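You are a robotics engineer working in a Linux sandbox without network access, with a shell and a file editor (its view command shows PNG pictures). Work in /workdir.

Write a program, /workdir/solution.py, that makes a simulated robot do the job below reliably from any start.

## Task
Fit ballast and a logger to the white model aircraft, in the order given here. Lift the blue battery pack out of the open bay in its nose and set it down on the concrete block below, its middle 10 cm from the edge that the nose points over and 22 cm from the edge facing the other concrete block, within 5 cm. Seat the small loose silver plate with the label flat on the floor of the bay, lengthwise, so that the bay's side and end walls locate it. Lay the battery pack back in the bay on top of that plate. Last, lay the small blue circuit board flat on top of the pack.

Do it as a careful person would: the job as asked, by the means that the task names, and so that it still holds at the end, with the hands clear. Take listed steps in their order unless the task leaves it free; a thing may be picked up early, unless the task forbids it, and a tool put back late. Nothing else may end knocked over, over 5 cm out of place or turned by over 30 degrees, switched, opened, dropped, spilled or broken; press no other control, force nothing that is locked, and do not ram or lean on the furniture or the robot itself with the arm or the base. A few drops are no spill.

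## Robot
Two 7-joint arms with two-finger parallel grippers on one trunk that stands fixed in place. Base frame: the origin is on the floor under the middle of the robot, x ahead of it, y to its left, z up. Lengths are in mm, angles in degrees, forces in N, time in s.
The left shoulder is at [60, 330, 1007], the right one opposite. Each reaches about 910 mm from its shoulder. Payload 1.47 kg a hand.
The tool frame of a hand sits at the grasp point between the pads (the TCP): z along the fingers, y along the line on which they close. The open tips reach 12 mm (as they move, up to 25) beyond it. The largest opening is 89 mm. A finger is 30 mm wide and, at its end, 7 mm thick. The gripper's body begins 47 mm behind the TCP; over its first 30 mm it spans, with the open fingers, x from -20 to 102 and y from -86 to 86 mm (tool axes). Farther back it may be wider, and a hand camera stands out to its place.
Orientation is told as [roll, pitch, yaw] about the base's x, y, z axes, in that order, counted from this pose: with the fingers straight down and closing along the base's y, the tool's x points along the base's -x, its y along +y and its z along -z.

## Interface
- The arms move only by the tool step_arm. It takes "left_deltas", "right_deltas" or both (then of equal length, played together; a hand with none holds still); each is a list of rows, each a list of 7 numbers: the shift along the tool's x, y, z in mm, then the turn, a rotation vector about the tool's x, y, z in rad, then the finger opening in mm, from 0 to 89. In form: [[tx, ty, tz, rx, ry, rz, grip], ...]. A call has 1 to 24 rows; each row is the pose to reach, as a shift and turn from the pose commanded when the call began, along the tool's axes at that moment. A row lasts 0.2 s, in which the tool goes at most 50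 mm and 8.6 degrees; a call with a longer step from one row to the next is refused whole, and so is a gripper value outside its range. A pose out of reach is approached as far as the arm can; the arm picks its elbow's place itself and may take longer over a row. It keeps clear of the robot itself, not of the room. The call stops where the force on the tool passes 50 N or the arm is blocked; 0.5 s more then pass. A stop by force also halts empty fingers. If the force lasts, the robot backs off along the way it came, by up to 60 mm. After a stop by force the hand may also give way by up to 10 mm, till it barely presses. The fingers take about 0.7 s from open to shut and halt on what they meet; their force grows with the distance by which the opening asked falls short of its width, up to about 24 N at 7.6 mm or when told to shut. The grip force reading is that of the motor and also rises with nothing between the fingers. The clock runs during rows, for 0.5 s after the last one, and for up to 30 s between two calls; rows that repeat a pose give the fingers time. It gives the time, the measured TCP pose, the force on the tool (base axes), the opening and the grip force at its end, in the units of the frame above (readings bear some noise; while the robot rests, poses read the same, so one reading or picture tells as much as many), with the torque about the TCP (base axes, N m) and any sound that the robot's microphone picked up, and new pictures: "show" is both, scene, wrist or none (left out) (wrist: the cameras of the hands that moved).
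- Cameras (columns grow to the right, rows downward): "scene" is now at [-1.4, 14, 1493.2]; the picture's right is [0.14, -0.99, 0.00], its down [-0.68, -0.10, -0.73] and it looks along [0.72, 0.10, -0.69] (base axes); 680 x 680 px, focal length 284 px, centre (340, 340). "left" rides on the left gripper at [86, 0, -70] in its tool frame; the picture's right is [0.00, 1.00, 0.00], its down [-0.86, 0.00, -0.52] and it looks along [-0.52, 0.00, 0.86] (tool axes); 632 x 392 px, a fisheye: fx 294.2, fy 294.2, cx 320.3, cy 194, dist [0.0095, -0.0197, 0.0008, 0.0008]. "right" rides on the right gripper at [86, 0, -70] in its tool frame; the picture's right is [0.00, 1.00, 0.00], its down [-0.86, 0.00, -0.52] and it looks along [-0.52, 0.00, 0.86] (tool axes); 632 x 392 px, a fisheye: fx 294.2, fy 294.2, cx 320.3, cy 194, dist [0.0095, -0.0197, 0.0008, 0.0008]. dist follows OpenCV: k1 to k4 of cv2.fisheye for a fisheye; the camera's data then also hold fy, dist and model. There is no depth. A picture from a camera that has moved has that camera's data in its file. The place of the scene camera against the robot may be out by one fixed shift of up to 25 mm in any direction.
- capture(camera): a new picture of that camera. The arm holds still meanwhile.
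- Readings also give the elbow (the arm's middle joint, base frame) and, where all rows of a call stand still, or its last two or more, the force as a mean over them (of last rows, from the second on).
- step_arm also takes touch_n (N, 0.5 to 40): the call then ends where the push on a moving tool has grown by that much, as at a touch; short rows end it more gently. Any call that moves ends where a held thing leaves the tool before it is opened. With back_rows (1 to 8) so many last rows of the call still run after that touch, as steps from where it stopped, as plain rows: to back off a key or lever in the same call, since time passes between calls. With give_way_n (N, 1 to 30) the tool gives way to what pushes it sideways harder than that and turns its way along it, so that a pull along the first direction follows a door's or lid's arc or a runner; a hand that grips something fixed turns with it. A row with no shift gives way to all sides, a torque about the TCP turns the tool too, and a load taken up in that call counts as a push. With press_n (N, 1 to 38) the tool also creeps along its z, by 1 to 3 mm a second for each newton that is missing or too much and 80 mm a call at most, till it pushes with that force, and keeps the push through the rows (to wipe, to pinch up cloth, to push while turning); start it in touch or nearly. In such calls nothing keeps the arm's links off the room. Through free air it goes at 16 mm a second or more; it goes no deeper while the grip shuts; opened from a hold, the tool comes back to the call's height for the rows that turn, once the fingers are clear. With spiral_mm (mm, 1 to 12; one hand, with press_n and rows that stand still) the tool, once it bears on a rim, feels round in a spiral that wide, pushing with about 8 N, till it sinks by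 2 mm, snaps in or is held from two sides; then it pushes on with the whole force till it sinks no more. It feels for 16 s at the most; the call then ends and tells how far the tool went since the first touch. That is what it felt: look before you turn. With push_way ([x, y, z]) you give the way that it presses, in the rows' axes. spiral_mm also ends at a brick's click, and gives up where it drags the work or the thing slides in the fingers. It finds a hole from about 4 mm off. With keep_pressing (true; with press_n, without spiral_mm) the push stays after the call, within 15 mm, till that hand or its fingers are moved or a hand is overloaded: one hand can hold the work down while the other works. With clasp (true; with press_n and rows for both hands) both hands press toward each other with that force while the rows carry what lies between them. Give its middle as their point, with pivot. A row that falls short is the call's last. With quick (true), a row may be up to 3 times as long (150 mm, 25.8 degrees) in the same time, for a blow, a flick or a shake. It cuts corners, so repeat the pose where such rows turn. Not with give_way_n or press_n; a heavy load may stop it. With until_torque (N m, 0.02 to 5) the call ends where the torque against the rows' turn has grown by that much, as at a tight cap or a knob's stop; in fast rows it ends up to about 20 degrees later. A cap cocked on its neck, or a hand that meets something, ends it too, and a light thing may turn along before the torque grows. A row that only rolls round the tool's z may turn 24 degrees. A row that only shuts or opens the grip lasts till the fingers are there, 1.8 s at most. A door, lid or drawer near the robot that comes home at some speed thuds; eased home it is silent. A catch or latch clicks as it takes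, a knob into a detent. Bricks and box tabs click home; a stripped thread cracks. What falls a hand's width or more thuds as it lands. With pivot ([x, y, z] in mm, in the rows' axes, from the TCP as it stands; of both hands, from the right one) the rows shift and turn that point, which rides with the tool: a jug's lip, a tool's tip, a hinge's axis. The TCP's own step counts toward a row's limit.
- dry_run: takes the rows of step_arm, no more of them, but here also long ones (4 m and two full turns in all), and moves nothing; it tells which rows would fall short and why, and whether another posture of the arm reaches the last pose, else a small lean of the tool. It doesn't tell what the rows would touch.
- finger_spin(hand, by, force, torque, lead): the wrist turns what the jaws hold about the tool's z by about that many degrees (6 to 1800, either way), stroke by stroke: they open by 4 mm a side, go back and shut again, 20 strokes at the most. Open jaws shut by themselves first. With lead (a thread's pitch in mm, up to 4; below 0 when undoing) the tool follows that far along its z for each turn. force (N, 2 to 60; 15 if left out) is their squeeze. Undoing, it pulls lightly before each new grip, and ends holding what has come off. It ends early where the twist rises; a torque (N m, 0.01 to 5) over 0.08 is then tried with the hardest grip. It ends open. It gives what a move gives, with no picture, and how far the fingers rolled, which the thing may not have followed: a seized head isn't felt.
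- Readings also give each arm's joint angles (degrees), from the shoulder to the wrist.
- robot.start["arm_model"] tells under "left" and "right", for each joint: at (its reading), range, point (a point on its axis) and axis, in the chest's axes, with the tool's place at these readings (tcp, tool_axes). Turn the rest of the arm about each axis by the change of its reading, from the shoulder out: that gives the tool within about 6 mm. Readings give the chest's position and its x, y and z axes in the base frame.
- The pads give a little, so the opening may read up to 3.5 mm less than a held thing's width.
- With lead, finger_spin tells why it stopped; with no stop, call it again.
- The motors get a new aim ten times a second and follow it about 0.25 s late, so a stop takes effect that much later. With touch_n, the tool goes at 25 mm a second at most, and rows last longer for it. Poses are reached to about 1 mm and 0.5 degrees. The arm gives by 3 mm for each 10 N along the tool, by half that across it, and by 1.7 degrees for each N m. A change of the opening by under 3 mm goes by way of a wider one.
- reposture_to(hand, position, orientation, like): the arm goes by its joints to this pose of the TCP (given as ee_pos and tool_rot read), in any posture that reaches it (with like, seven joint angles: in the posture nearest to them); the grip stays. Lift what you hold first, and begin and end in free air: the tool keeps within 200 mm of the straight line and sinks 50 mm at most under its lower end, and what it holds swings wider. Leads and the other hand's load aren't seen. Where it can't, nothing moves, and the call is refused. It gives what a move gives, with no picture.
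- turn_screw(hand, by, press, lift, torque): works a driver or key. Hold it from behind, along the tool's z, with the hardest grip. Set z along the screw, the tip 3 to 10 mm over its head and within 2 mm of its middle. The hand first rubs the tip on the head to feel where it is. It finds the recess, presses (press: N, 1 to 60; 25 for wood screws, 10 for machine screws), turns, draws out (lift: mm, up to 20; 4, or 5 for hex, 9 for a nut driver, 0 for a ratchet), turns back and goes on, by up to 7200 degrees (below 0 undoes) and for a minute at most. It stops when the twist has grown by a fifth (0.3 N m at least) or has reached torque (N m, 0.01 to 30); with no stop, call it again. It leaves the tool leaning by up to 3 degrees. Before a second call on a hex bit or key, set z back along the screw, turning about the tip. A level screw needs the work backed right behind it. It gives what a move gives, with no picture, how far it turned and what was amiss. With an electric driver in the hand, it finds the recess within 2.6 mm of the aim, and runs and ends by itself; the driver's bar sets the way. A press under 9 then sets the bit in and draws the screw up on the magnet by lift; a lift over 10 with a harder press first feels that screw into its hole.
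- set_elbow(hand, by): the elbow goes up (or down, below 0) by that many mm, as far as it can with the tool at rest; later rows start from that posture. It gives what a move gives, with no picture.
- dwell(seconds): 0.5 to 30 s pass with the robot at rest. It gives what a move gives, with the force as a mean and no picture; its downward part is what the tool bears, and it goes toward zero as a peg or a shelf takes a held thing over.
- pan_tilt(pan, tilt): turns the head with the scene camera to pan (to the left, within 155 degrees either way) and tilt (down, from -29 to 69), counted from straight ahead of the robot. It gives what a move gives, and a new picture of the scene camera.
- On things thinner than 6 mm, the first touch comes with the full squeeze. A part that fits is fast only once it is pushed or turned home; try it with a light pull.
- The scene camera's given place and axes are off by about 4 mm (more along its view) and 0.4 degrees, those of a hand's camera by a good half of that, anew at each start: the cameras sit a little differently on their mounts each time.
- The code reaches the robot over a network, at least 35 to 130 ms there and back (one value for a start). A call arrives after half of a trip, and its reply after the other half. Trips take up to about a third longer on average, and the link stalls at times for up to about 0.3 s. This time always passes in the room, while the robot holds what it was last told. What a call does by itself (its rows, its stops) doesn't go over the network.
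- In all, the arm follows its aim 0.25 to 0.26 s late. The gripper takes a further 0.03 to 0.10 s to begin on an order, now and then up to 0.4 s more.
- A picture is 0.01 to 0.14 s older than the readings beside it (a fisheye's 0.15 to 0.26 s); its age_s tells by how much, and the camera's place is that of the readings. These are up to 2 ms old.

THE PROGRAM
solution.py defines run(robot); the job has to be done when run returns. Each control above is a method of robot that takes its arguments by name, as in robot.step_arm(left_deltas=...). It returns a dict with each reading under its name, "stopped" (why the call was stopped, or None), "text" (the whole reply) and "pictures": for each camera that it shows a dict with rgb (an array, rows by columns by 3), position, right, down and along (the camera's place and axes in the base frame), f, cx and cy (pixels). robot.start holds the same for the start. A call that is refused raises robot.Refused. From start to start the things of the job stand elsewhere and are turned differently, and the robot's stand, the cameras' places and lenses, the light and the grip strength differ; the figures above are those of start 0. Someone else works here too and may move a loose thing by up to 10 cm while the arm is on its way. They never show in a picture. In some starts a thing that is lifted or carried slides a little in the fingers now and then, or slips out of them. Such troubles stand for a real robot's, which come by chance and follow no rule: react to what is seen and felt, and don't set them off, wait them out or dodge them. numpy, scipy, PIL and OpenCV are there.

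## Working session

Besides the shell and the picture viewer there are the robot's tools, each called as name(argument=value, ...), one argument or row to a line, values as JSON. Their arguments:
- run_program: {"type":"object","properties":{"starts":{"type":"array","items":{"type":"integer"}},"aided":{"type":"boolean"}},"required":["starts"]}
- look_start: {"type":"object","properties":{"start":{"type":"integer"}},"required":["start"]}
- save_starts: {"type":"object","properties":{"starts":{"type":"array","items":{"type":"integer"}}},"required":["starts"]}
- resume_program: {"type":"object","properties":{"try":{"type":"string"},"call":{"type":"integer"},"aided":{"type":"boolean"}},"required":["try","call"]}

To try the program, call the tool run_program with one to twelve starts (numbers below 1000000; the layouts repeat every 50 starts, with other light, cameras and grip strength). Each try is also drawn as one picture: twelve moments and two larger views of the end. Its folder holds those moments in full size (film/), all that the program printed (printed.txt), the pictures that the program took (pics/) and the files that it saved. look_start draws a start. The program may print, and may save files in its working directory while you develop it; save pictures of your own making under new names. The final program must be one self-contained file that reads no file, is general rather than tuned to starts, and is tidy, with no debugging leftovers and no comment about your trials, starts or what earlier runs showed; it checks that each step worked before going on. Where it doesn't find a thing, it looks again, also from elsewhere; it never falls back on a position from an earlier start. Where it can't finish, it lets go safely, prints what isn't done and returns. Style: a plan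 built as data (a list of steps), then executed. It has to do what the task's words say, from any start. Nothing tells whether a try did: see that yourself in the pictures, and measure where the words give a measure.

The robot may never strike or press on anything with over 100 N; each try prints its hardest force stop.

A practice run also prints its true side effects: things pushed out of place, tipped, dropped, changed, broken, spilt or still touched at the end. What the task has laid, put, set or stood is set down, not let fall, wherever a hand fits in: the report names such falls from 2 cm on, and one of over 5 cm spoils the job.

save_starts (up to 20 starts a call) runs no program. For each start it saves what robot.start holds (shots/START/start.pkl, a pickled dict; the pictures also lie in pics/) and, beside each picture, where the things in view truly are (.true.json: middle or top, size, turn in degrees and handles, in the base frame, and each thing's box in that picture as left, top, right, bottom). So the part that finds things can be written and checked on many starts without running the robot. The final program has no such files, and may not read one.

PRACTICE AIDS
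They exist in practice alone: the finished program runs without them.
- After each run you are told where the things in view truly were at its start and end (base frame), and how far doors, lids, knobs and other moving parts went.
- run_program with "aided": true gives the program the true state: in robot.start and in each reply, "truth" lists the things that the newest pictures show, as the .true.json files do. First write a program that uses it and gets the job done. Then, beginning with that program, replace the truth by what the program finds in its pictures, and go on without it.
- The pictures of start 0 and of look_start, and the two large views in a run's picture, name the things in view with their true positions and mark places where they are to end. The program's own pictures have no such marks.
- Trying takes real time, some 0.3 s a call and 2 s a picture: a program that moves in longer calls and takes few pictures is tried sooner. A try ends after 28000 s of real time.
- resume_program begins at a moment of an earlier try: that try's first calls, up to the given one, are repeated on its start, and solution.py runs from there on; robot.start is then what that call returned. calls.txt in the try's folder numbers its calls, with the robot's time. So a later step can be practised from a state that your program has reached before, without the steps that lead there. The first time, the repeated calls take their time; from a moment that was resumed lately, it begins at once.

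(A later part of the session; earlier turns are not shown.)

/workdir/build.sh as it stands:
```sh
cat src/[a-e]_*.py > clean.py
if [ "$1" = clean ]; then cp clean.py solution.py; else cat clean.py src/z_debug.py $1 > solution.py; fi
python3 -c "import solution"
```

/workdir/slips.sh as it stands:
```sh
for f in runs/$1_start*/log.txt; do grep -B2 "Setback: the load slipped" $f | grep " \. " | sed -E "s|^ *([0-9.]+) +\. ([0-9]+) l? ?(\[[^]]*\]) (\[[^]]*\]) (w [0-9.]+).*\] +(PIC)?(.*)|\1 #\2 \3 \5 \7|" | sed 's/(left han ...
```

```bash
cd /workdir && python3 rs.py 032_start258 4 7 && tail -3 solution.py
```

```text
    for title,action,*args in PLAN[4:7+1]:
        if not attempt(robot,action,job,*args): print('Not done',title); break
        print('Done',title)
```

resume_program(
  try="032_start258",
  call=28,
)

```text
start 258: the program ran to its end; ended at 347 s after 143 calls; force stops 0; side effects: none; picture: runs/034_start258/film.png
truly, at the start (base frame, mm): battery pack middle [628.0, 109.0, 1005.0], turned -124.0 degrees; concrete block top top [573.0, 21.0, 550.0], turned -135.0 degrees; shim middle [524.0, -6.0, 552.0], turned 161.0 degrees; aircraft battery bay top [628.0, 109.0, 994.0], turned -124.0 degrees; circuit board middle [576.0, -70.0, 554.0], turned 45.0 degrees; right wing middle [599.0, -360.0, 979.0], turned to 0.0 degrees (shut -5.0, open 5.0); aircraft propeller middle [509.0, 198.0, 976.0], turned to -0.0 degrees (shut 0.0, open 360.0)
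truly, at the end (base frame, mm): battery pack middle [626.0, 110.0, 1009.0], turned -124.0 degrees; concrete block top top [573.0, 21.0, 550.0], turned -135.0 degrees; aircraft battery bay top [628.0, 109.0, 994.0], turned -124.0 degrees; circuit board middle [624.0, 111.0, 1025.0], turned -34.0 degrees; aircraft propeller middle [509.0, 198.0, 976.0], turned to -0.0 degrees (shut 0.0, open 360.0); model aircraft middle [887.0, -69.0, 983.0], slid to -0.1 (shut -6.0, open 6.0); right wing middle [599.0, -360.0, 979.0], turned to 0.0 degrees (shut -5.0, open 5.0); right aileron middle [490.0, -657.0, 966.0], turned to -0.1 degrees (shut -20.0, open 20.0)
truly, parts that move: right wing turns from -5 (shut) to 5 (open) degrees: 0 at the start, 0 to 0 on the way, 0 at the end; aircraft propeller turns from 0 (shut) to 360 (open) degrees: -0 at the start, -0 to -0 on the way, -0 at the end; right aileron turns from -20 (shut) to 20 (open) degrees: -0 at the start, -0.1 to -0 on the way, -0.1 at the end; model aircraft slides from -6 (shut) to 6 (open) mm: -0 at the start, -0.2 to -0 on the way, -0.1 at the end; blue cooling blower speed dial turns from 0 (shut) to 100 (open) degrees: 0 at the start, 0 to 0 on the way, 0 at the end
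229.9 Setback: the load slipped out of the fingers
```

```bash
cd /workdir && sh build.sh && ls runs | sed 's/.*start//' | sort -n | uniq | tr '\n' ' '
```

```text
0 1 2 3 4 5 6 7 8 9 10 11 12 13 14 15 16 17 18 19 20 21 22 23 24 25 26 27 28 29 30 31 32 33 34 35 36 37 38 39 53 54 55 58 59 60 61 62 63 64 65 67 68 69 70 71 73 75 76 77 78 79 80 81 82 83 100 101 102 106 107 109 112 115 116 122 124 127 130 132 136 139 151 153 158 160 162 164 168 170 173 175 181 188 200 202 204 206 207 209 211 213 215 216 217 219 221 222 224 226 227 229 232 234 235 236 237 238 239 251 255 258 260 262 264 268 
```

run_program(
  starts=[300,301,302,303,304,305,306,307,308,309,310,311],
)

```text
start 300: the program ran to its end; ended at 387 s after 187 calls; force stops 0; side effects: none; picture: runs/035_start300/film.png
truly, at the start (base frame, mm): battery pack middle [593.0, 74.0, 1005.0], turned -124.0 degrees; concrete block top top [537.0, -14.0, 550.0], turned -135.0 degrees; shim middle [490.0, -46.0, 552.0], turned 46.0 degrees; aircraft battery bay top [593.0, 74.0, 994.0], turned -124.0 degrees; circuit board middle [513.0, -104.0, 554.0], turned -141.0 degrees; aircraft propeller middle [474.0, 163.0, 976.0], turned to -0.0 degrees (shut 0.0, open 360.0)
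truly, at the end (base frame, mm): battery pack middle [592.0, 74.0, 1009.0], turned -124.0 degrees; concrete block top top [537.0, -14.0, 550.0], turned -135.0 degrees; aircraft battery bay top [593.0, 74.0, 994.0], turned -124.0 degrees; circuit board middle [590.0, 75.0, 1025.0], turned 146.0 degrees; aircraft propeller middle [474.0, 163.0, 976.0], turned to -0.0 degrees (shut 0.0, open 360.0); right wing middle [563.0, -396.0, 979.0], turned to 0.0 degrees (shut -5.0, open 5.0)
truly, parts that move: aircraft propeller turns from 0 (shut) to 360 (open) degrees: -0 at the start, -0 to -0 on the way, -0 at the end; right wing turns from -5 (shut) to 5 (open) degrees: 0 at the start, 0 to 0 on the way, 0 at the end; model aircraft slides from -6 (shut) to 6 (open) mm: -0 at the start, -0.2 to -0 on the way, -0.1 at the end; blue cooling blower speed dial turns from 0 (shut) to 100 (open) degrees: 0 at the start, 0 to 0 on the way, 0 at the end; right aileron turns from -20 (shut) to 20 (open) degrees: -0.1 at the start, -0.1 to -0.1 on the way, -0.1 at the end
80.2 Setback: the load slipped out of the fingers
118.0 Setback: the load slipped out of the fingers
195.8 Setback: the load slipped out of the fingers
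242.9 Setback: the battery pack did not come to rest at the right height
312.8 Setback: the load slipped out of the fingers

start 301: the program ran to its end; ended at 270 s after 139 calls; force stops 0; side effects: none; picture: runs/035_start301/film.png
truly, at the start (base frame, mm): battery pack middle [663.0, 145.0, 1005.0], turned -124.0 degrees; concrete block top top [608.0, 57.0, 550.0], turned -135.0 degrees; shim middle [537.0, 32.0, 552.0], turned -97.0 degrees; aircraft battery bay top [663.0, 145.0, 994.0], turned -124.0 degrees; circuit board middle [576.0, -44.0, 554.0], turned 2.0 degrees; right wing middle [634.0, -325.0, 979.0], turned to 0.0 degrees (shut -5.0, open 5.0); aircraft propeller middle [544.0, 234.0, 976.0], turned to -0.0 degrees (shut 0.0, open 360.0)
truly, at the end (base frame, mm): battery pack middle [663.0, 146.0, 1009.0], turned -124.0 degrees; concrete block top top [608.0, 57.0, 550.0], turned -135.0 degrees; aircraft battery bay top [663.0, 145.0, 994.0], turned -124.0 degrees; circuit board middle [661.0, 146.0, 1025.0], turned -34.0 degrees; aircraft propeller middle [544.0, 234.0, 976.0], turned to -0.0 degrees (shut 0.0, open 360.0); right wing middle [634.0, -325.0, 979.0], turned to 0.0 degrees (shut -5.0, open 5.0); right aileron middle [525.0, -622.0, 966.0], turned to -0.1 degrees (shut -20.0, open 20.0)
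truly, parts that move: right wing turns from -5 (shut) to 5 (open) degrees: 0 at the start, 0 to 0 on the way, 0 at the end; aircraft propeller turns from 0 (shut) to 360 (open) degrees: -0 at the start, -0 to -0 on the way, -0 at the end; right aileron turns from -20 (shut) to 20 (open) degrees: -0 at the start, -0.1 to -0 on the way, -0.1 at the end; model aircraft slides from -6 (shut) to 6 (open) mm: -0 at the start, -0.2 to -0 on the way, -0.1 at the end; blue cooling blower speed dial turns from 0 (shut) to 100 (open) degrees: 0 at the start, 0 to 0 on the way, 0 at the end
83.0 Setback: the load slipped out of the fingers
192.4 Setback: the load slipped out of the fingers
215.3 Setback: the load slipped out of the fingers
238.1 Setback: the load slipped out of the fingers

start 302: the program ran to its end; ended at 213 s after 114 calls; force stops 0; side effects: none; picture: runs/035_start302/film.png
truly, at the start (base frame, mm): battery pack middle [593.0, 145.0, 1005.0], turned -124.0 degrees; concrete block top top [537.0, 57.0, 550.0], turned -135.0 degrees; shim middle [482.0, 23.0, 552.0], turned 167.0 degrees; aircraft battery bay top [593.0, 145.0, 994.0], turned -124.0 degrees; circuit board middle [528.0, -39.0, 554.0], turned 139.0 degrees; aircraft propeller middle [474.0, 234.0, 976.0], turned to -0.0 degrees (shut 0.0, open 360.0); right wing middle [563.0, -325.0, 979.0], turned to 0.0 degrees (shut -5.0, open 5.0)
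truly, at the end (base frame, mm): battery pack middle [593.0, 145.0, 1009.0], turned -124.0 degrees; concrete block top top [537.0, 57.0, 550.0], turned -135.0 degrees; aircraft battery bay top [593.0, 145.0, 994.0], turned -124.0 degrees; circuit board middle [590.0, 146.0, 1025.0], turned 145.0 degrees; aircraft propeller middle [474.0, 234.0, 976.0], turned to -0.0 degrees (shut 0.0, open 360.0); right aileron middle [455.0, -622.0, 966.0], turned to -0.1 degrees (shut -20.0, open 20.0); right wing middle [563.0, -325.0, 979.0], turned to 0.0 degrees (shut -5.0, open 5.0)
truly, parts that move: aircraft propeller turns from 0 (shut) to 360 (open) degrees: -0 at the start, -0 to -0 on the way, -0 at the end; right wing turns from -5 (shut) to 5 (open) degrees: 0 at the start, 0 to 0 on the way, 0 at the end; right aileron turns from -20 (shut) to 20 (open) degrees: -0 at the start, -0.1 to -0 on the way, -0.1 at the end; model aircraft slides from -6 (shut) to 6 (open) mm: -0 at the start, -0.1 to -0 on the way, -0.1 at the end; blue cooling blower speed dial turns from 0 (shut) to 100 (open) degrees: 0 at the start, 0 to 0 on the way, 0 at the end

start 303: the program ran to its end; ended at 210 s after 110 calls; force stops 0; side effects: none; picture: runs/035_start303/film.png
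truly, at the start (base frame, mm): battery pack middle [593.0, 74.0, 1005.0], turned -124.0 degrees; concrete block top top [537.0, -14.0, 550.0], turned -135.0 degrees; shim middle [464.0, -40.0, 552.0], turned -160.0 degrees; aircraft battery bay top [593.0, 74.0, 994.0], turned -124.0 degrees; circuit board middle [510.0, -119.0, 554.0], turned 81.0 degrees; aircraft propeller middle [474.0, 163.0, 976.0], turned to -0.0 degrees (shut 0.0, open 360.0)
truly, at the end (base frame, mm): battery pack middle [592.0, 74.0, 1009.0], turned -124.0 degrees; concrete block top top [537.0, -14.0, 550.0], turned -135.0 degrees; aircraft battery bay top [593.0, 74.0, 994.0], turned -124.0 degrees; circuit board middle [592.0, 78.0, 1025.0], turned 146.0 degrees; aircraft propeller middle [474.0, 163.0, 976.0], turned to -0.0 degrees (shut 0.0, open 360.0); right wing middle [563.0, -395.0, 979.0], turned to 0.0 degrees (shut -5.0, open 5.0)
truly, parts that move: aircraft propeller turns from 0 (shut) to 360 (open) degrees: -0 at the start, -0 to -0 on the way, -0 at the end; right wing turns from -5 (shut) to 5 (open) degrees: 0 at the start, 0 to 0 on the way, 0 at the end; model aircraft slides from -6 (shut) to 6 (open) mm: -0 at the start, -0.3 to -0 on the way, -0.1 at the end; blue cooling blower speed dial turns from 0 (shut) to 100 (open) degrees: 0 at the start, 0 to 0 on the way, 0 at the end

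start 304: the program ran to its end; ended at 214 s after 112 calls; force stops 0; side effects: none; picture: runs/035_start304/film.png
truly, at the start (base frame, mm): battery pack middle [628.0, 109.0, 1005.0], turned -124.0 degrees; concrete block top top [573.0, 21.0, 550.0], turned -135.0 degrees; shim middle [506.0, -9.0, 552.0], turned 159.0 degrees; aircraft battery bay top [628.0, 109.0, 994.0], turned -124.0 degrees; circuit board middle [566.0, -77.0, 554.0], turned 70.0 degrees; aircraft propeller middle [509.0, 198.0, 976.0], turned to -0.0 degrees (shut 0.0, open 360.0)
truly, at the end (base frame, mm): battery pack middle [628.0, 109.0, 1009.0], turned -124.0 degrees; concrete block top top [573.0, 21.0, 550.0], turned -135.0 degrees; aircraft battery bay top [628.0, 109.0, 994.0], turned -124.0 degrees; circuit board middle [628.0, 111.0, 1025.0], turned -34.0 degrees; aircraft propeller middle [509.0, 198.0, 976.0], turned to -0.0 degrees (shut 0.0, open 360.0); right wing middle [599.0, -360.0, 979.0], turned to 0.0 degrees (shut -5.0, open 5.0); right aileron middle [490.0, -657.0, 966.0], turned to -0.1 degrees (shut -20.0, open 20.0)
truly, parts that move: aircraft propeller turns from 0 (shut) to 360 (open) degrees: -0 at the start, -0 to -0 on the way, -0 at the end; right wing turns from -5 (shut) to 5 (open) degrees: 0 at the start, 0 to 0 on the way, 0 at the end; right aileron turns from -20 (shut) to 20 (open) degrees: -0 at the start, -0.1 to -0 on the way, -0.1 at the end; model aircraft slides from -6 (shut) to 6 (open) mm: -0 at the start, -0.2 to -0 on the way, -0.1 at the end; blue cooling blower speed dial turns from 0 (shut) to 100 (open) degrees: 0 at the start, 0 to 0 on the way, 0 at the end

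start 305: the program ran to its end; ended at 282 s after 139 calls; force stops 0; side effects: none; picture: runs/035_start305/film.png
truly, at the start (base frame, mm): battery pack middle [628.0, 109.0, 1005.0], turned -124.0 degrees; concrete block top top [573.0, 21.0, 550.0], turned -135.0 degrees; shim middle [460.0, -4.0, 552.0], turned -10.0 degrees; aircraft battery bay top [628.0, 109.0, 994.0], turned -124.0 degrees; circuit board middle [571.0, -78.0, 554.0], turned -146.0 degrees; aircraft propeller middle [509.0, 198.0, 976.0], turned to -0.0 degrees (shut 0.0, open 360.0)
truly, at the end (base frame, mm): battery pack middle [627.0, 110.0, 1009.0], turned -124.0 degrees; concrete block top top [573.0, 21.0, 550.0], turned -135.0 degrees; aircraft battery bay top [628.0, 109.0, 994.0], turned -124.0 degrees; circuit board middle [624.0, 111.0, 1025.0], turned 145.0 degrees; aircraft propeller middle [509.0, 198.0, 976.0], turned to -0.0 degrees (shut 0.0, open 360.0); right wing middle [599.0, -360.0, 979.0], turned to 0.0 degrees (shut -5.0, open 5.0); right aileron middle [490.0, -657.0, 966.0], turned to -0.1 degrees (shut -20.0, open 20.0)
truly, parts that move: aircraft propeller turns from 0 (shut) to 360 (open) degrees: -0 at the start, -0 to -0 on the way, -0 at the end; right wing turns from -5 (shut) to 5 (open) degrees: 0 at the start, 0 to 0 on the way, 0 at the end; right aileron turns from -20 (shut) to 20 (open) degrees: -0 at the start, -0.1 to -0 on the way, -0.1 at the end; model aircraft slides from -6 (shut) to 6 (open) mm: -0 at the start, -0.2 to -0 on the way, -0.1 at the end; blue cooling blower speed dial turns from 0 (shut) to 100 (open) degrees: 0 at the start, 0 to 0 on the way, 0 at the end
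80.3 Setback: the load slipped out of the fingers

start 306: the program ran to its end; ended at 218 s after 112 calls; force stops 0; side effects: none; picture: runs/035_start306/film.png
truly, at the start (base frame, mm): battery pack middle [557.0, 109.0, 1005.0], turned -124.0 degrees; concrete block top top [502.0, 21.0, 550.0], turned -135.0 degrees; shim middle [416.0, 26.0, 552.0], turned -172.0 degrees; aircraft battery bay top [557.0, 109.0, 994.0], turned -124.0 degrees; circuit board middle [475.0, -105.0, 554.0], turned -96.0 degrees; aircraft propeller middle [438.0, 198.0, 976.0], turned to -0.0 degrees (shut 0.0, open 360.0); right wing middle [528.0, -360.0, 979.0], turned to 0.0 degrees (shut -5.0, open 5.0)
truly, at the end (base frame, mm): battery pack middle [557.0, 110.0, 1009.0], turned -124.0 degrees; concrete block top top [502.0, 21.0, 550.0], turned -135.0 degrees; aircraft battery bay top [557.0, 109.0, 994.0], turned -124.0 degrees; circuit board middle [556.0, 112.0, 1025.0], turned -34.0 degrees; aircraft propeller middle [438.0, 198.0, 976.0], turned to -0.0 degrees (shut 0.0, open 360.0); right wing middle [528.0, -360.0, 979.0], turned to 0.0 degrees (shut -5.0, open 5.0); right aileron middle [419.0, -657.0, 966.0], turned to -0.1 degrees (shut -20.0, open 20.0)
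truly, parts that move: aircraft propeller turns from 0 (shut) to 360 (open) degrees: -0 at the start, -0 to -0 on the way, -0 at the end; right wing turns from -5 (shut) to 5 (open) degrees: 0 at the start, 0 to 0 on the way, 0 at the end; right aileron turns from -20 (shut) to 20 (open) degrees: -0 at the start, -0.1 to -0 on the way, -0.1 at the end; model aircraft slides from -6 (shut) to 6 (open) mm: -0 at the start, -0.2 to -0 on the way, -0.1 at the end; blue cooling blower speed dial turns from 0 (shut) to 100 (open) degrees: 0 at the start, 0 to 0 on the way, 0 at the end

start 307: the program ran to its end; ended at 243 s after 131 calls; force stops 0; side effects: none; picture: runs/035_start307/film.png
truly, at the start (base frame, mm): battery pack middle [593.0, 74.0, 1005.0], turned -124.0 degrees; concrete block top top [537.0, -14.0, 550.0], turned -135.0 degrees; shim middle [427.0, -45.0, 552.0], turned -39.0 degrees; aircraft battery bay top [593.0, 74.0, 994.0], turned -124.0 degrees; circuit board middle [547.0, -72.0, 554.0], turned 47.0 degrees; aircraft propeller middle [474.0, 163.0, 976.0], turned to -0.0 degrees (shut 0.0, open 360.0); right wing middle [563.0, -396.0, 979.0], turned to 0.0 degrees (shut -5.0, open 5.0)
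truly, at the end (base frame, mm): battery pack middle [591.0, 74.0, 1009.0], turned -124.0 degrees; concrete block top top [537.0, -14.0, 550.0], turned -135.0 degrees; aircraft battery bay top [593.0, 74.0, 994.0], turned -124.0 degrees; circuit board middle [590.0, 74.0, 1025.0], turned -34.0 degrees; aircraft propeller middle [474.0, 163.0, 976.0], turned to -0.0 degrees (shut 0.0, open 360.0); right wing middle [563.0, -396.0, 979.0], turned to 0.0 degrees (shut -5.0, open 5.0)
truly, parts that move: aircraft propeller turns from 0 (shut) to 360 (open) degrees: -0 at the start, -0 to -0 on the way, -0 at the end; right wing turns from -5 (shut) to 5 (open) degrees: 0 at the start, 0 to 0 on the way, 0 at the end; model aircraft slides from -6 (shut) to 6 (open) mm: -0 at the start, -0.2 to -0 on the way, -0.1 at the end; blue cooling blower speed dial turns from 0 (shut) to 100 (open) degrees: 0 at the start, 0 to 0 on the way, 0 at the end
75.9 Setback: the load slipped out of the fingers
92.4 Setback: the load slipped out of the fingers

start 308: the program ran to its end; ended at 228 s after 121 calls; force stops 0; side effects: none; picture: runs/035_start308/film.png
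truly, at the start (base frame, mm): battery pack middle [628.0, 109.0, 1005.0], turned -124.0 degrees; concrete block top top [573.0, 21.0, 550.0], turned -135.0 degrees; shim middle [524.0, -6.0, 552.0], turned 161.0 degrees; aircraft battery bay top [628.0, 109.0, 994.0], turned -124.0 degrees; circuit board middle [576.0, -70.0, 554.0], turned 45.0 degrees; aircraft propeller middle [509.0, 198.0, 976.0], turned to -0.0 degrees (shut 0.0, open 360.0); right wing middle [599.0, -360.0, 979.0], turned to 0.0 degrees (shut -5.0, open 5.0)
truly, at the end (base frame, mm): battery pack middle [627.0, 110.0, 1009.0], turned -125.0 degrees; concrete block top top [573.0, 21.0, 550.0], turned -135.0 degrees; aircraft battery bay top [628.0, 109.0, 994.0], turned -124.0 degrees; circuit board middle [626.0, 110.0, 1025.0], turned -35.0 degrees; aircraft propeller middle [509.0, 198.0, 976.0], turned to -0.0 degrees (shut 0.0, open 360.0); right wing middle [599.0, -360.0, 979.0], turned to 0.0 degrees (shut -5.0, open 5.0); right aileron middle [490.0, -657.0, 966.0], turned to -0.1 degrees (shut -20.0, open 20.0)
truly, parts that move: aircraft propeller turns from 0 (shut) to 360 (open) degrees: -0 at the start, -0 to -0 on the way, -0 at the end; right wing turns from -5 (shut) to 5 (open) degrees: 0 at the start, 0 to 0 on the way, 0 at the end; right aileron turns from -20 (shut) to 20 (open) degrees: -0 at the start, -0.1 to -0 on the way, -0.1 at the end; model aircraft slides from -6 (shut) to 6 (open) mm: -0 at the start, -0.2 to -0 on the way, -0.1 at the end; blue cooling blower speed dial turns from 0 (shut) to 100 (open) degrees: 0 at the start, 0 to 0 on the way, 0 at the end
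77.6 Setback: the load slipped out of the fingers

start 309: the program ran to its end; ended at 215 s after 112 calls; force stops 0; side effects: none; picture: runs/035_start309/film.png
truly, at the start (base frame, mm): battery pack middle [628.0, 109.0, 1005.0], turned -124.0 degrees; concrete block top top [573.0, 21.0, 550.0], turned -135.0 degrees; shim middle [473.0, -27.0, 552.0], turned -58.0 degrees; aircraft battery bay top [628.0, 109.0, 994.0], turned -124.0 degrees; circuit board middle [520.0, 25.0, 554.0], turned 40.0 degrees; aircraft propeller middle [509.0, 198.0, 976.0], turned to -0.0 degrees (shut 0.0, open 360.0); right wing middle [599.0, -360.0, 979.0], turned to 0.0 degrees (shut -5.0, open 5.0)
truly, at the end (base frame, mm): battery pack middle [627.0, 111.0, 1009.0], turned -124.0 degrees; concrete block top top [573.0, 21.0, 550.0], turned -135.0 degrees; aircraft battery bay top [628.0, 109.0, 994.0], turned -124.0 degrees; circuit board middle [626.0, 110.0, 1025.0], turned -34.0 degrees; aircraft propeller middle [509.0, 198.0, 976.0], turned to -0.0 degrees (shut 0.0, open 360.0); right wing middle [599.0, -360.0, 979.0], turned to 0.0 degrees (shut -5.0, open 5.0); right aileron middle [490.0, -657.0, 966.0], turned to -0.1 degrees (shut -20.0, open 20.0)
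truly, parts that move: aircraft propeller turns from 0 (shut) to 360 (open) degrees: -0 at the start, -0 to -0 on the way, -0 at the end; right wing turns from -5 (shut) to 5 (open) degrees: 0 at the start, 0 to 0 on the way, 0 at the end; right aileron turns from -20 (shut) to 20 (open) degrees: -0 at the start, -0.1 to -0 on the way, -0.1 at the end; model aircraft slides from -6 (shut) to 6 (open) mm: -0 at the start, -0.2 to -0 on the way, -0.1 at the end; blue cooling blower speed dial turns from 0 (shut) to 100 (open) degrees: 0 at the start, 0 to 0 on the way, 0 at the end

start 310: the program ran to its end; ended at 244 s after 124 calls; force stops 0; side effects: none; picture: runs/035_start310/film.png
truly, at the start (base frame, mm): battery pack middle [663.0, 74.0, 1005.0], turned -124.0 degrees; concrete block top top [608.0, -14.0, 550.0], turned -135.0 degrees; shim middle [556.0, -102.0, 552.0], turned -41.0 degrees; aircraft battery bay top [663.0, 74.0, 994.0], turned -124.0 degrees; circuit board middle [642.0, -78.0, 554.0], turned 39.0 degrees; aircraft propeller middle [544.0, 163.0, 976.0], turned to -0.0 degrees (shut 0.0, open 360.0); right wing middle [634.0, -395.0, 979.0], turned to 0.0 degrees (shut -5.0, open 5.0)
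truly, at the end (base frame, mm): battery pack middle [662.0, 75.0, 1009.0], turned -124.0 degrees; concrete block top top [608.0, -14.0, 550.0], turned -135.0 degrees; aircraft battery bay top [663.0, 74.0, 994.0], turned -124.0 degrees; circuit board middle [661.0, 75.0, 1025.0], turned 146.0 degrees; aircraft propeller middle [544.0, 163.0, 976.0], turned to -0.0 degrees (shut 0.0, open 360.0); right wing middle [634.0, -395.0, 979.0], turned to 0.0 degrees (shut -5.0, open 5.0)
truly, parts that move: aircraft propeller turns from 0 (shut) to 360 (open) degrees: -0 at the start, -0 to -0 on the way, -0 at the end; right wing turns from -5 (shut) to 5 (open) degrees: 0 at the start, 0 to 0 on the way, 0 at the end; model aircraft slides from -6 (shut) to 6 (open) mm: -0 at the start, -0.2 to -0 on the way, -0.1 at the end; blue cooling blower speed dial turns from 0 (shut) to 100 (open) degrees: 0 at the start, 0 to 0 on the way, 0 at the end
79.5 Setback: the load slipped out of the fingers

start 311: the program ran to its end; ended at 223 s after 113 calls; force stops 0; side effects: none; picture: runs/035_start311/film.png
truly, at the start (base frame, mm): battery pack middle [593.0, 74.0, 1005.0], turned -124.0 degrees; concrete block top top [537.0, -14.0, 550.0], turned -135.0 degrees; shim middle [471.0, -93.0, 552.0], turned -48.0 degrees; aircraft battery bay top [593.0, 74.0, 994.0], turned -124.0 degrees; circuit board middle [488.0, -21.0, 554.0], turned 43.0 degrees; aircraft propeller middle [474.0, 163.0, 976.0], turned to -0.0 degrees (shut 0.0, open 360.0)
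truly, at the end (base frame, mm): battery pack middle [592.0, 74.0, 1009.0], turned -124.0 degrees; concrete block top top [537.0, -14.0, 550.0], turned -135.0 degrees; aircraft battery bay top [593.0, 74.0, 994.0], turned -124.0 degrees; circuit board middle [591.0, 76.0, 1025.0], turned -34.0 degrees; aircraft propeller middle [474.0, 163.0, 976.0], turned to -0.0 degrees (shut 0.0, open 360.0); right wing middle [563.0, -396.0, 979.0], turned to 0.0 degrees (shut -5.0, open 5.0)
truly, parts that move: aircraft propeller turns from 0 (shut) to 360 (open) degrees: -0 at the start, -0 to -0 on the way, -0 at the end; right wing turns from -5 (shut) to 5 (open) degrees: 0 at the start, 0 to 0 on the way, 0 at the end; model aircraft slides from -6 (shut) to 6 (open) mm: -0 at the start, -0.2 to -0 on the way, -0.1 at the end; blue cooling blower speed dial turns from 0 (shut) to 100 (open) degrees: 0 at the start, 0 to 0 on the way, 0 at the end
```

```bash
cd /workdir && sh slips.sh 035; for s in 300 301 305 307 308 310; do echo == $s; grep -v " \. " runs/035_start$s/log.txt | awk '$1>60 && $1<100' | grep -v "locate15\|Done" | cut -c1-140; done
```

```text
035_start300 78.5 #38 [490.7,-45.4,575.2] w 30.1 	80.2 #39 [490.9,-44.6,615.1] w 0.2 
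035_start300 118.0 #55 [582.1,32.4,616.3] w 0.1 stopped in row 12 	193.9 #91 [582.0,30.5,615.1] w 30.0 
035_start300 195.8 #92 [613.7,-82.8,616.0] w 0.0 	307.7 #152 [510.6,-104.8,614.9] w 39.8 
035_start300 312.8 #153 [556.8,-2.8,1060.5] w 0.0 stopped in row 23  heard: thud	
035_start301 83.0 #43 [653.6,107.6,616.0] w 0.0 stopped in row 10 	188.6 #97 [574.6,-43.4,614.9] w 39.9 
035_start301 192.4 #98 [599.0,-3.9,1028.4] w 0.1 stopped in row 17  heard: thud	211.4 #108 [629.4,-17.2,614.6] w 40.0 
035_start301 215.3 #109 [599.4,-3.0,1027.3] w 0.0 stopped in row 17  heard: thud	236.0 #120 [608.2,-57.9,615.4] w 40.1 
035_start301 238.1 #121 [599.8,-6.2,640.6] w 0.0 stopped in row 8 	
035_start305 78.0 #40 [457.8,-3.0,615.0] w 30.1 	80.3 #41 [572.5,93.6,615.2] w 0.1 stopped in row 9 
035_start307 74.4 #39 [426.8,-45.2,575.1] w 29.9 	75.9 #40 [427.3,-44.5,615.2] w 0.0 
035_start307 91.2 #49 [427.8,-43.8,615.2] w 28.5 	92.4 #50 [428.3,-42.2,613.7] w 0.0 stopped in row 3 
035_start308 75.6 #39 [523.7,-6.4,575.2] w 30.1 	77.6 #40 [523.2,-6.0,615.0] w 0.1 stopped in row 4 
035_start310 77.5 #40 [555.4,-100.3,614.1] w 30.1 	79.5 #41 [543.4,1.8,615.9] w 0.1 stopped in row 6 
== 300
  65.2 Grip(turn=0, lean=0, shift=0, width=30, gap=5, tips=0.0, over=2) ['ACROSS_PACK']
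  71.6 find hover15 v 10 plate [490.7, -45.3, 549.8, 0.4, -1.5, 46.3] s 0.93 m 1.0
  76.2 feel pick_up [490.7, -45.3, 575.3, -180.0, 0.0, -133.7] err -1.2 xy [0.2, -0.1]
  80.2 ## Setback: the load slipped out of the fingers
  86.7 Grip(turn=0, lean=0, shift=0, width=30, gap=7, tips=0.0, over=2) ['ACROSS_PACK']
  93.2 find hover15 v 12 plate None s 0.3 m None [0.3, 0.94]
  93.2 find hover230 v 12 plate [406.3, -50.4, 549.9, -0.3, -1.2, 45.9] s 0.94 m 1.0
  93.2 Grip(turn=0, lean=0, shift=0, width=30, gap=7, tips=0.0, over=2) ['ACROSS_PACK']
== 301
  63.4 Grip(turn=0, lean=0, shift=0, width=30, gap=7, tips=-2.9, over=2) ['ACROSS_PACK']
  68.8 find hover15 v 10 plate [536.8, 32.5, 550.2, 0.0, -0.5, 82.7] s 0.89 m 0.99
  73.4 feel pick_up [536.8, 32.5, 571.7, -180.0, 0.0, -97.3] err 2.0 xy [-0.3, -0.5]
  79.9 find check_support15 v 11 battery pack [655.9, 105.0, 561.1, -1.4, -0.1, 130.6] s 0.8 m 0.92
  83.0 ## Setback: the load slipped out of the fingers
  89.2 find locate230 v 12 plate [642.6, 111.6, 570.3, 2.0, -0.6, 54.8] s 0.94 m 0.92
  89.2 Grip(turn=90, lean=0, shift=0, width=60, gap=7, tips=-8.0, over=2) ['BAY_FLOOR']
  97.8 find hover15 v 13 plate [641.3, 111.5, 572.2, 0.2, -0.2, 54.8] s 0.91 m 0.95
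== 305
  65.1 Grip(turn=0, lean=0, shift=0, width=30, gap=7, tips=0.0, over=2) ['ACROSS_PACK']
  69.8 find hover15 v 10 plate [458.3, -3.7, 549.3, -0.1, -1.0, 169.6] s 0.92 m 0.96
  74.4 feel pick_up [458.2, -3.7, 574.8, 180.0, 0.0, -10.4] err -1.1 xy [0.1, -0.2]
  80.3 ## Setback: the load slipped out of the fingers
  85.2 find locate230 v 11 plate#1 [525.1, 70.3, 549.6, -0.2, -0.6, 117.0] s 1.0 m 1.0 [1.2, 2.0]
  85.2 Grip(turn=0, lean=10, shift=-7, width=30, gap=7, tips=0.0, over=2) ['HANDY_SPOT']
  94.2 find hover15 v 12 plate#1 [525.1, 69.7, 550.2, -0.1, -1.3, 116.9] s 1.0 m 1.0 [0.5, 2.0]
  98.5 feel pick_up [526.3, 67.3, 575.9, 180.0, -10.0, -63.1] err 0.2 xy [0.4, 1.1]
== 307
  63.4 Grip(turn=0, lean=0, shift=0, width=30, gap=7, tips=0.0, over=2) ['ACROSS_PACK']
  67.9 find hover15 v 10 plate [426.9, -44.8, 549.8, -0.7, -0.6, 141.3] s 0.94 m 0.99
  72.5 feel pick_up [426.9, -44.8, 575.0, 180.0, 0.0, -38.7] err -1.1 xy [0.1, 0.4]
  75.9 ## Setback: the load slipped out of the fingers
  79.2 Grip(turn=0, lean=0, shift=0, width=30, gap=7, tips=0.0, over=2) ['ACROSS_PACK']
  83.5 find hover15 v 12 plate [427.2, -43.8, 549.7, -0.8, -0.4, 145.7] s 0.94 m 0.98
  87.9 feel pick_up [427.3, -43.8, 573.9, 180.0, 0.0, -34.3] err -0.3 xy [0.0, -0.6]
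  92.4 ## Setback: the load slipped out of the fingers
  95.7 Grip(turn=0, lean=0, shift=0, width=30, gap=7, tips=0.0, over=2) ['ACROSS_PACK']
== 308
  64.6 Grip(turn=0, lean=0, shift=0, width=30, gap=7, tips=0.0, over=2) ['ACROSS_PACK']
  69.1 find hover15 v 10 plate [523.1, -6.0, 549.7, -0.4, -0.7, 161.0] s 0.91 m 0.98
  73.7 feel pick_up [523.1, -6.0, 574.6, 180.0, 0.0, -19.0] err -0.7 xy [-0.3, 0.4]
  77.6 ## Setback: the load slipped out of the fingers
  80.9 Grip(turn=0, lean=0, shift=0, width=30, gap=7, tips=0.0, over=2) ['ACROSS_PACK']
  85.4 find hover15 v 12 plate [518.7, -18.3, 549.7, -0.4, -0.7, 158.5] s 0.91 m 0.98
  89.5 feel pick_up [518.7, -18.3, 573.9, 180.0, 0.0, -21.5] err 0.0 xy [0.2, -0.4]
  97.9 find check_support15 v 13 battery pack [620.2, 69.0, 560.7, -1.7, -0.5, 131.1] s 0.8 m 0.9
== 310
  65.0 Grip(turn=0, lean=0, shift=0, width=30, gap=7, tips=0.0, over=2) ['ACROSS_PACK']
  69.5 find hover15 v 10 plate [555.2, -101.1, 550.0, 0.0, -1.4, 139.4] s 0.93 m 0.99
  74.0 feel pick_up [555.2, -101.1, 574.8, 180.0, 0.0, -40.6] err -1.0 xy [0.2, 0.2]
  79.5 ## Setback: the load slipped out of the fingers
  83.1 find locate230 v 11 plate [547.4, -42.1, 546.7, 0.7, -4.9, 130.3] s 0.96 m 0.87
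  83.1 Grip(turn=0, lean=0, shift=0, width=30, gap=7, tips=0.0, over=2) ['ACROSS_PACK']
  91.5 find hover15 v 12 plate None s 0.3 m None [0.3, 0.78]
  91.5 find hover230 v 12 plate [582.0, -114.7, 549.4, -0.9, -0.9, 130.7] s 0.64 m 0.78
  91.5 Grip(turn=0, lean=0, shift=0, width=30, gap=7, tips=0.0, over=2) ['ACROSS_PACK']
  99.0 find hover15 v 13 plate [581.5, -113.8, 550.0, 0.2, -1.1, 130.9] s 0.94 m 0.99
```

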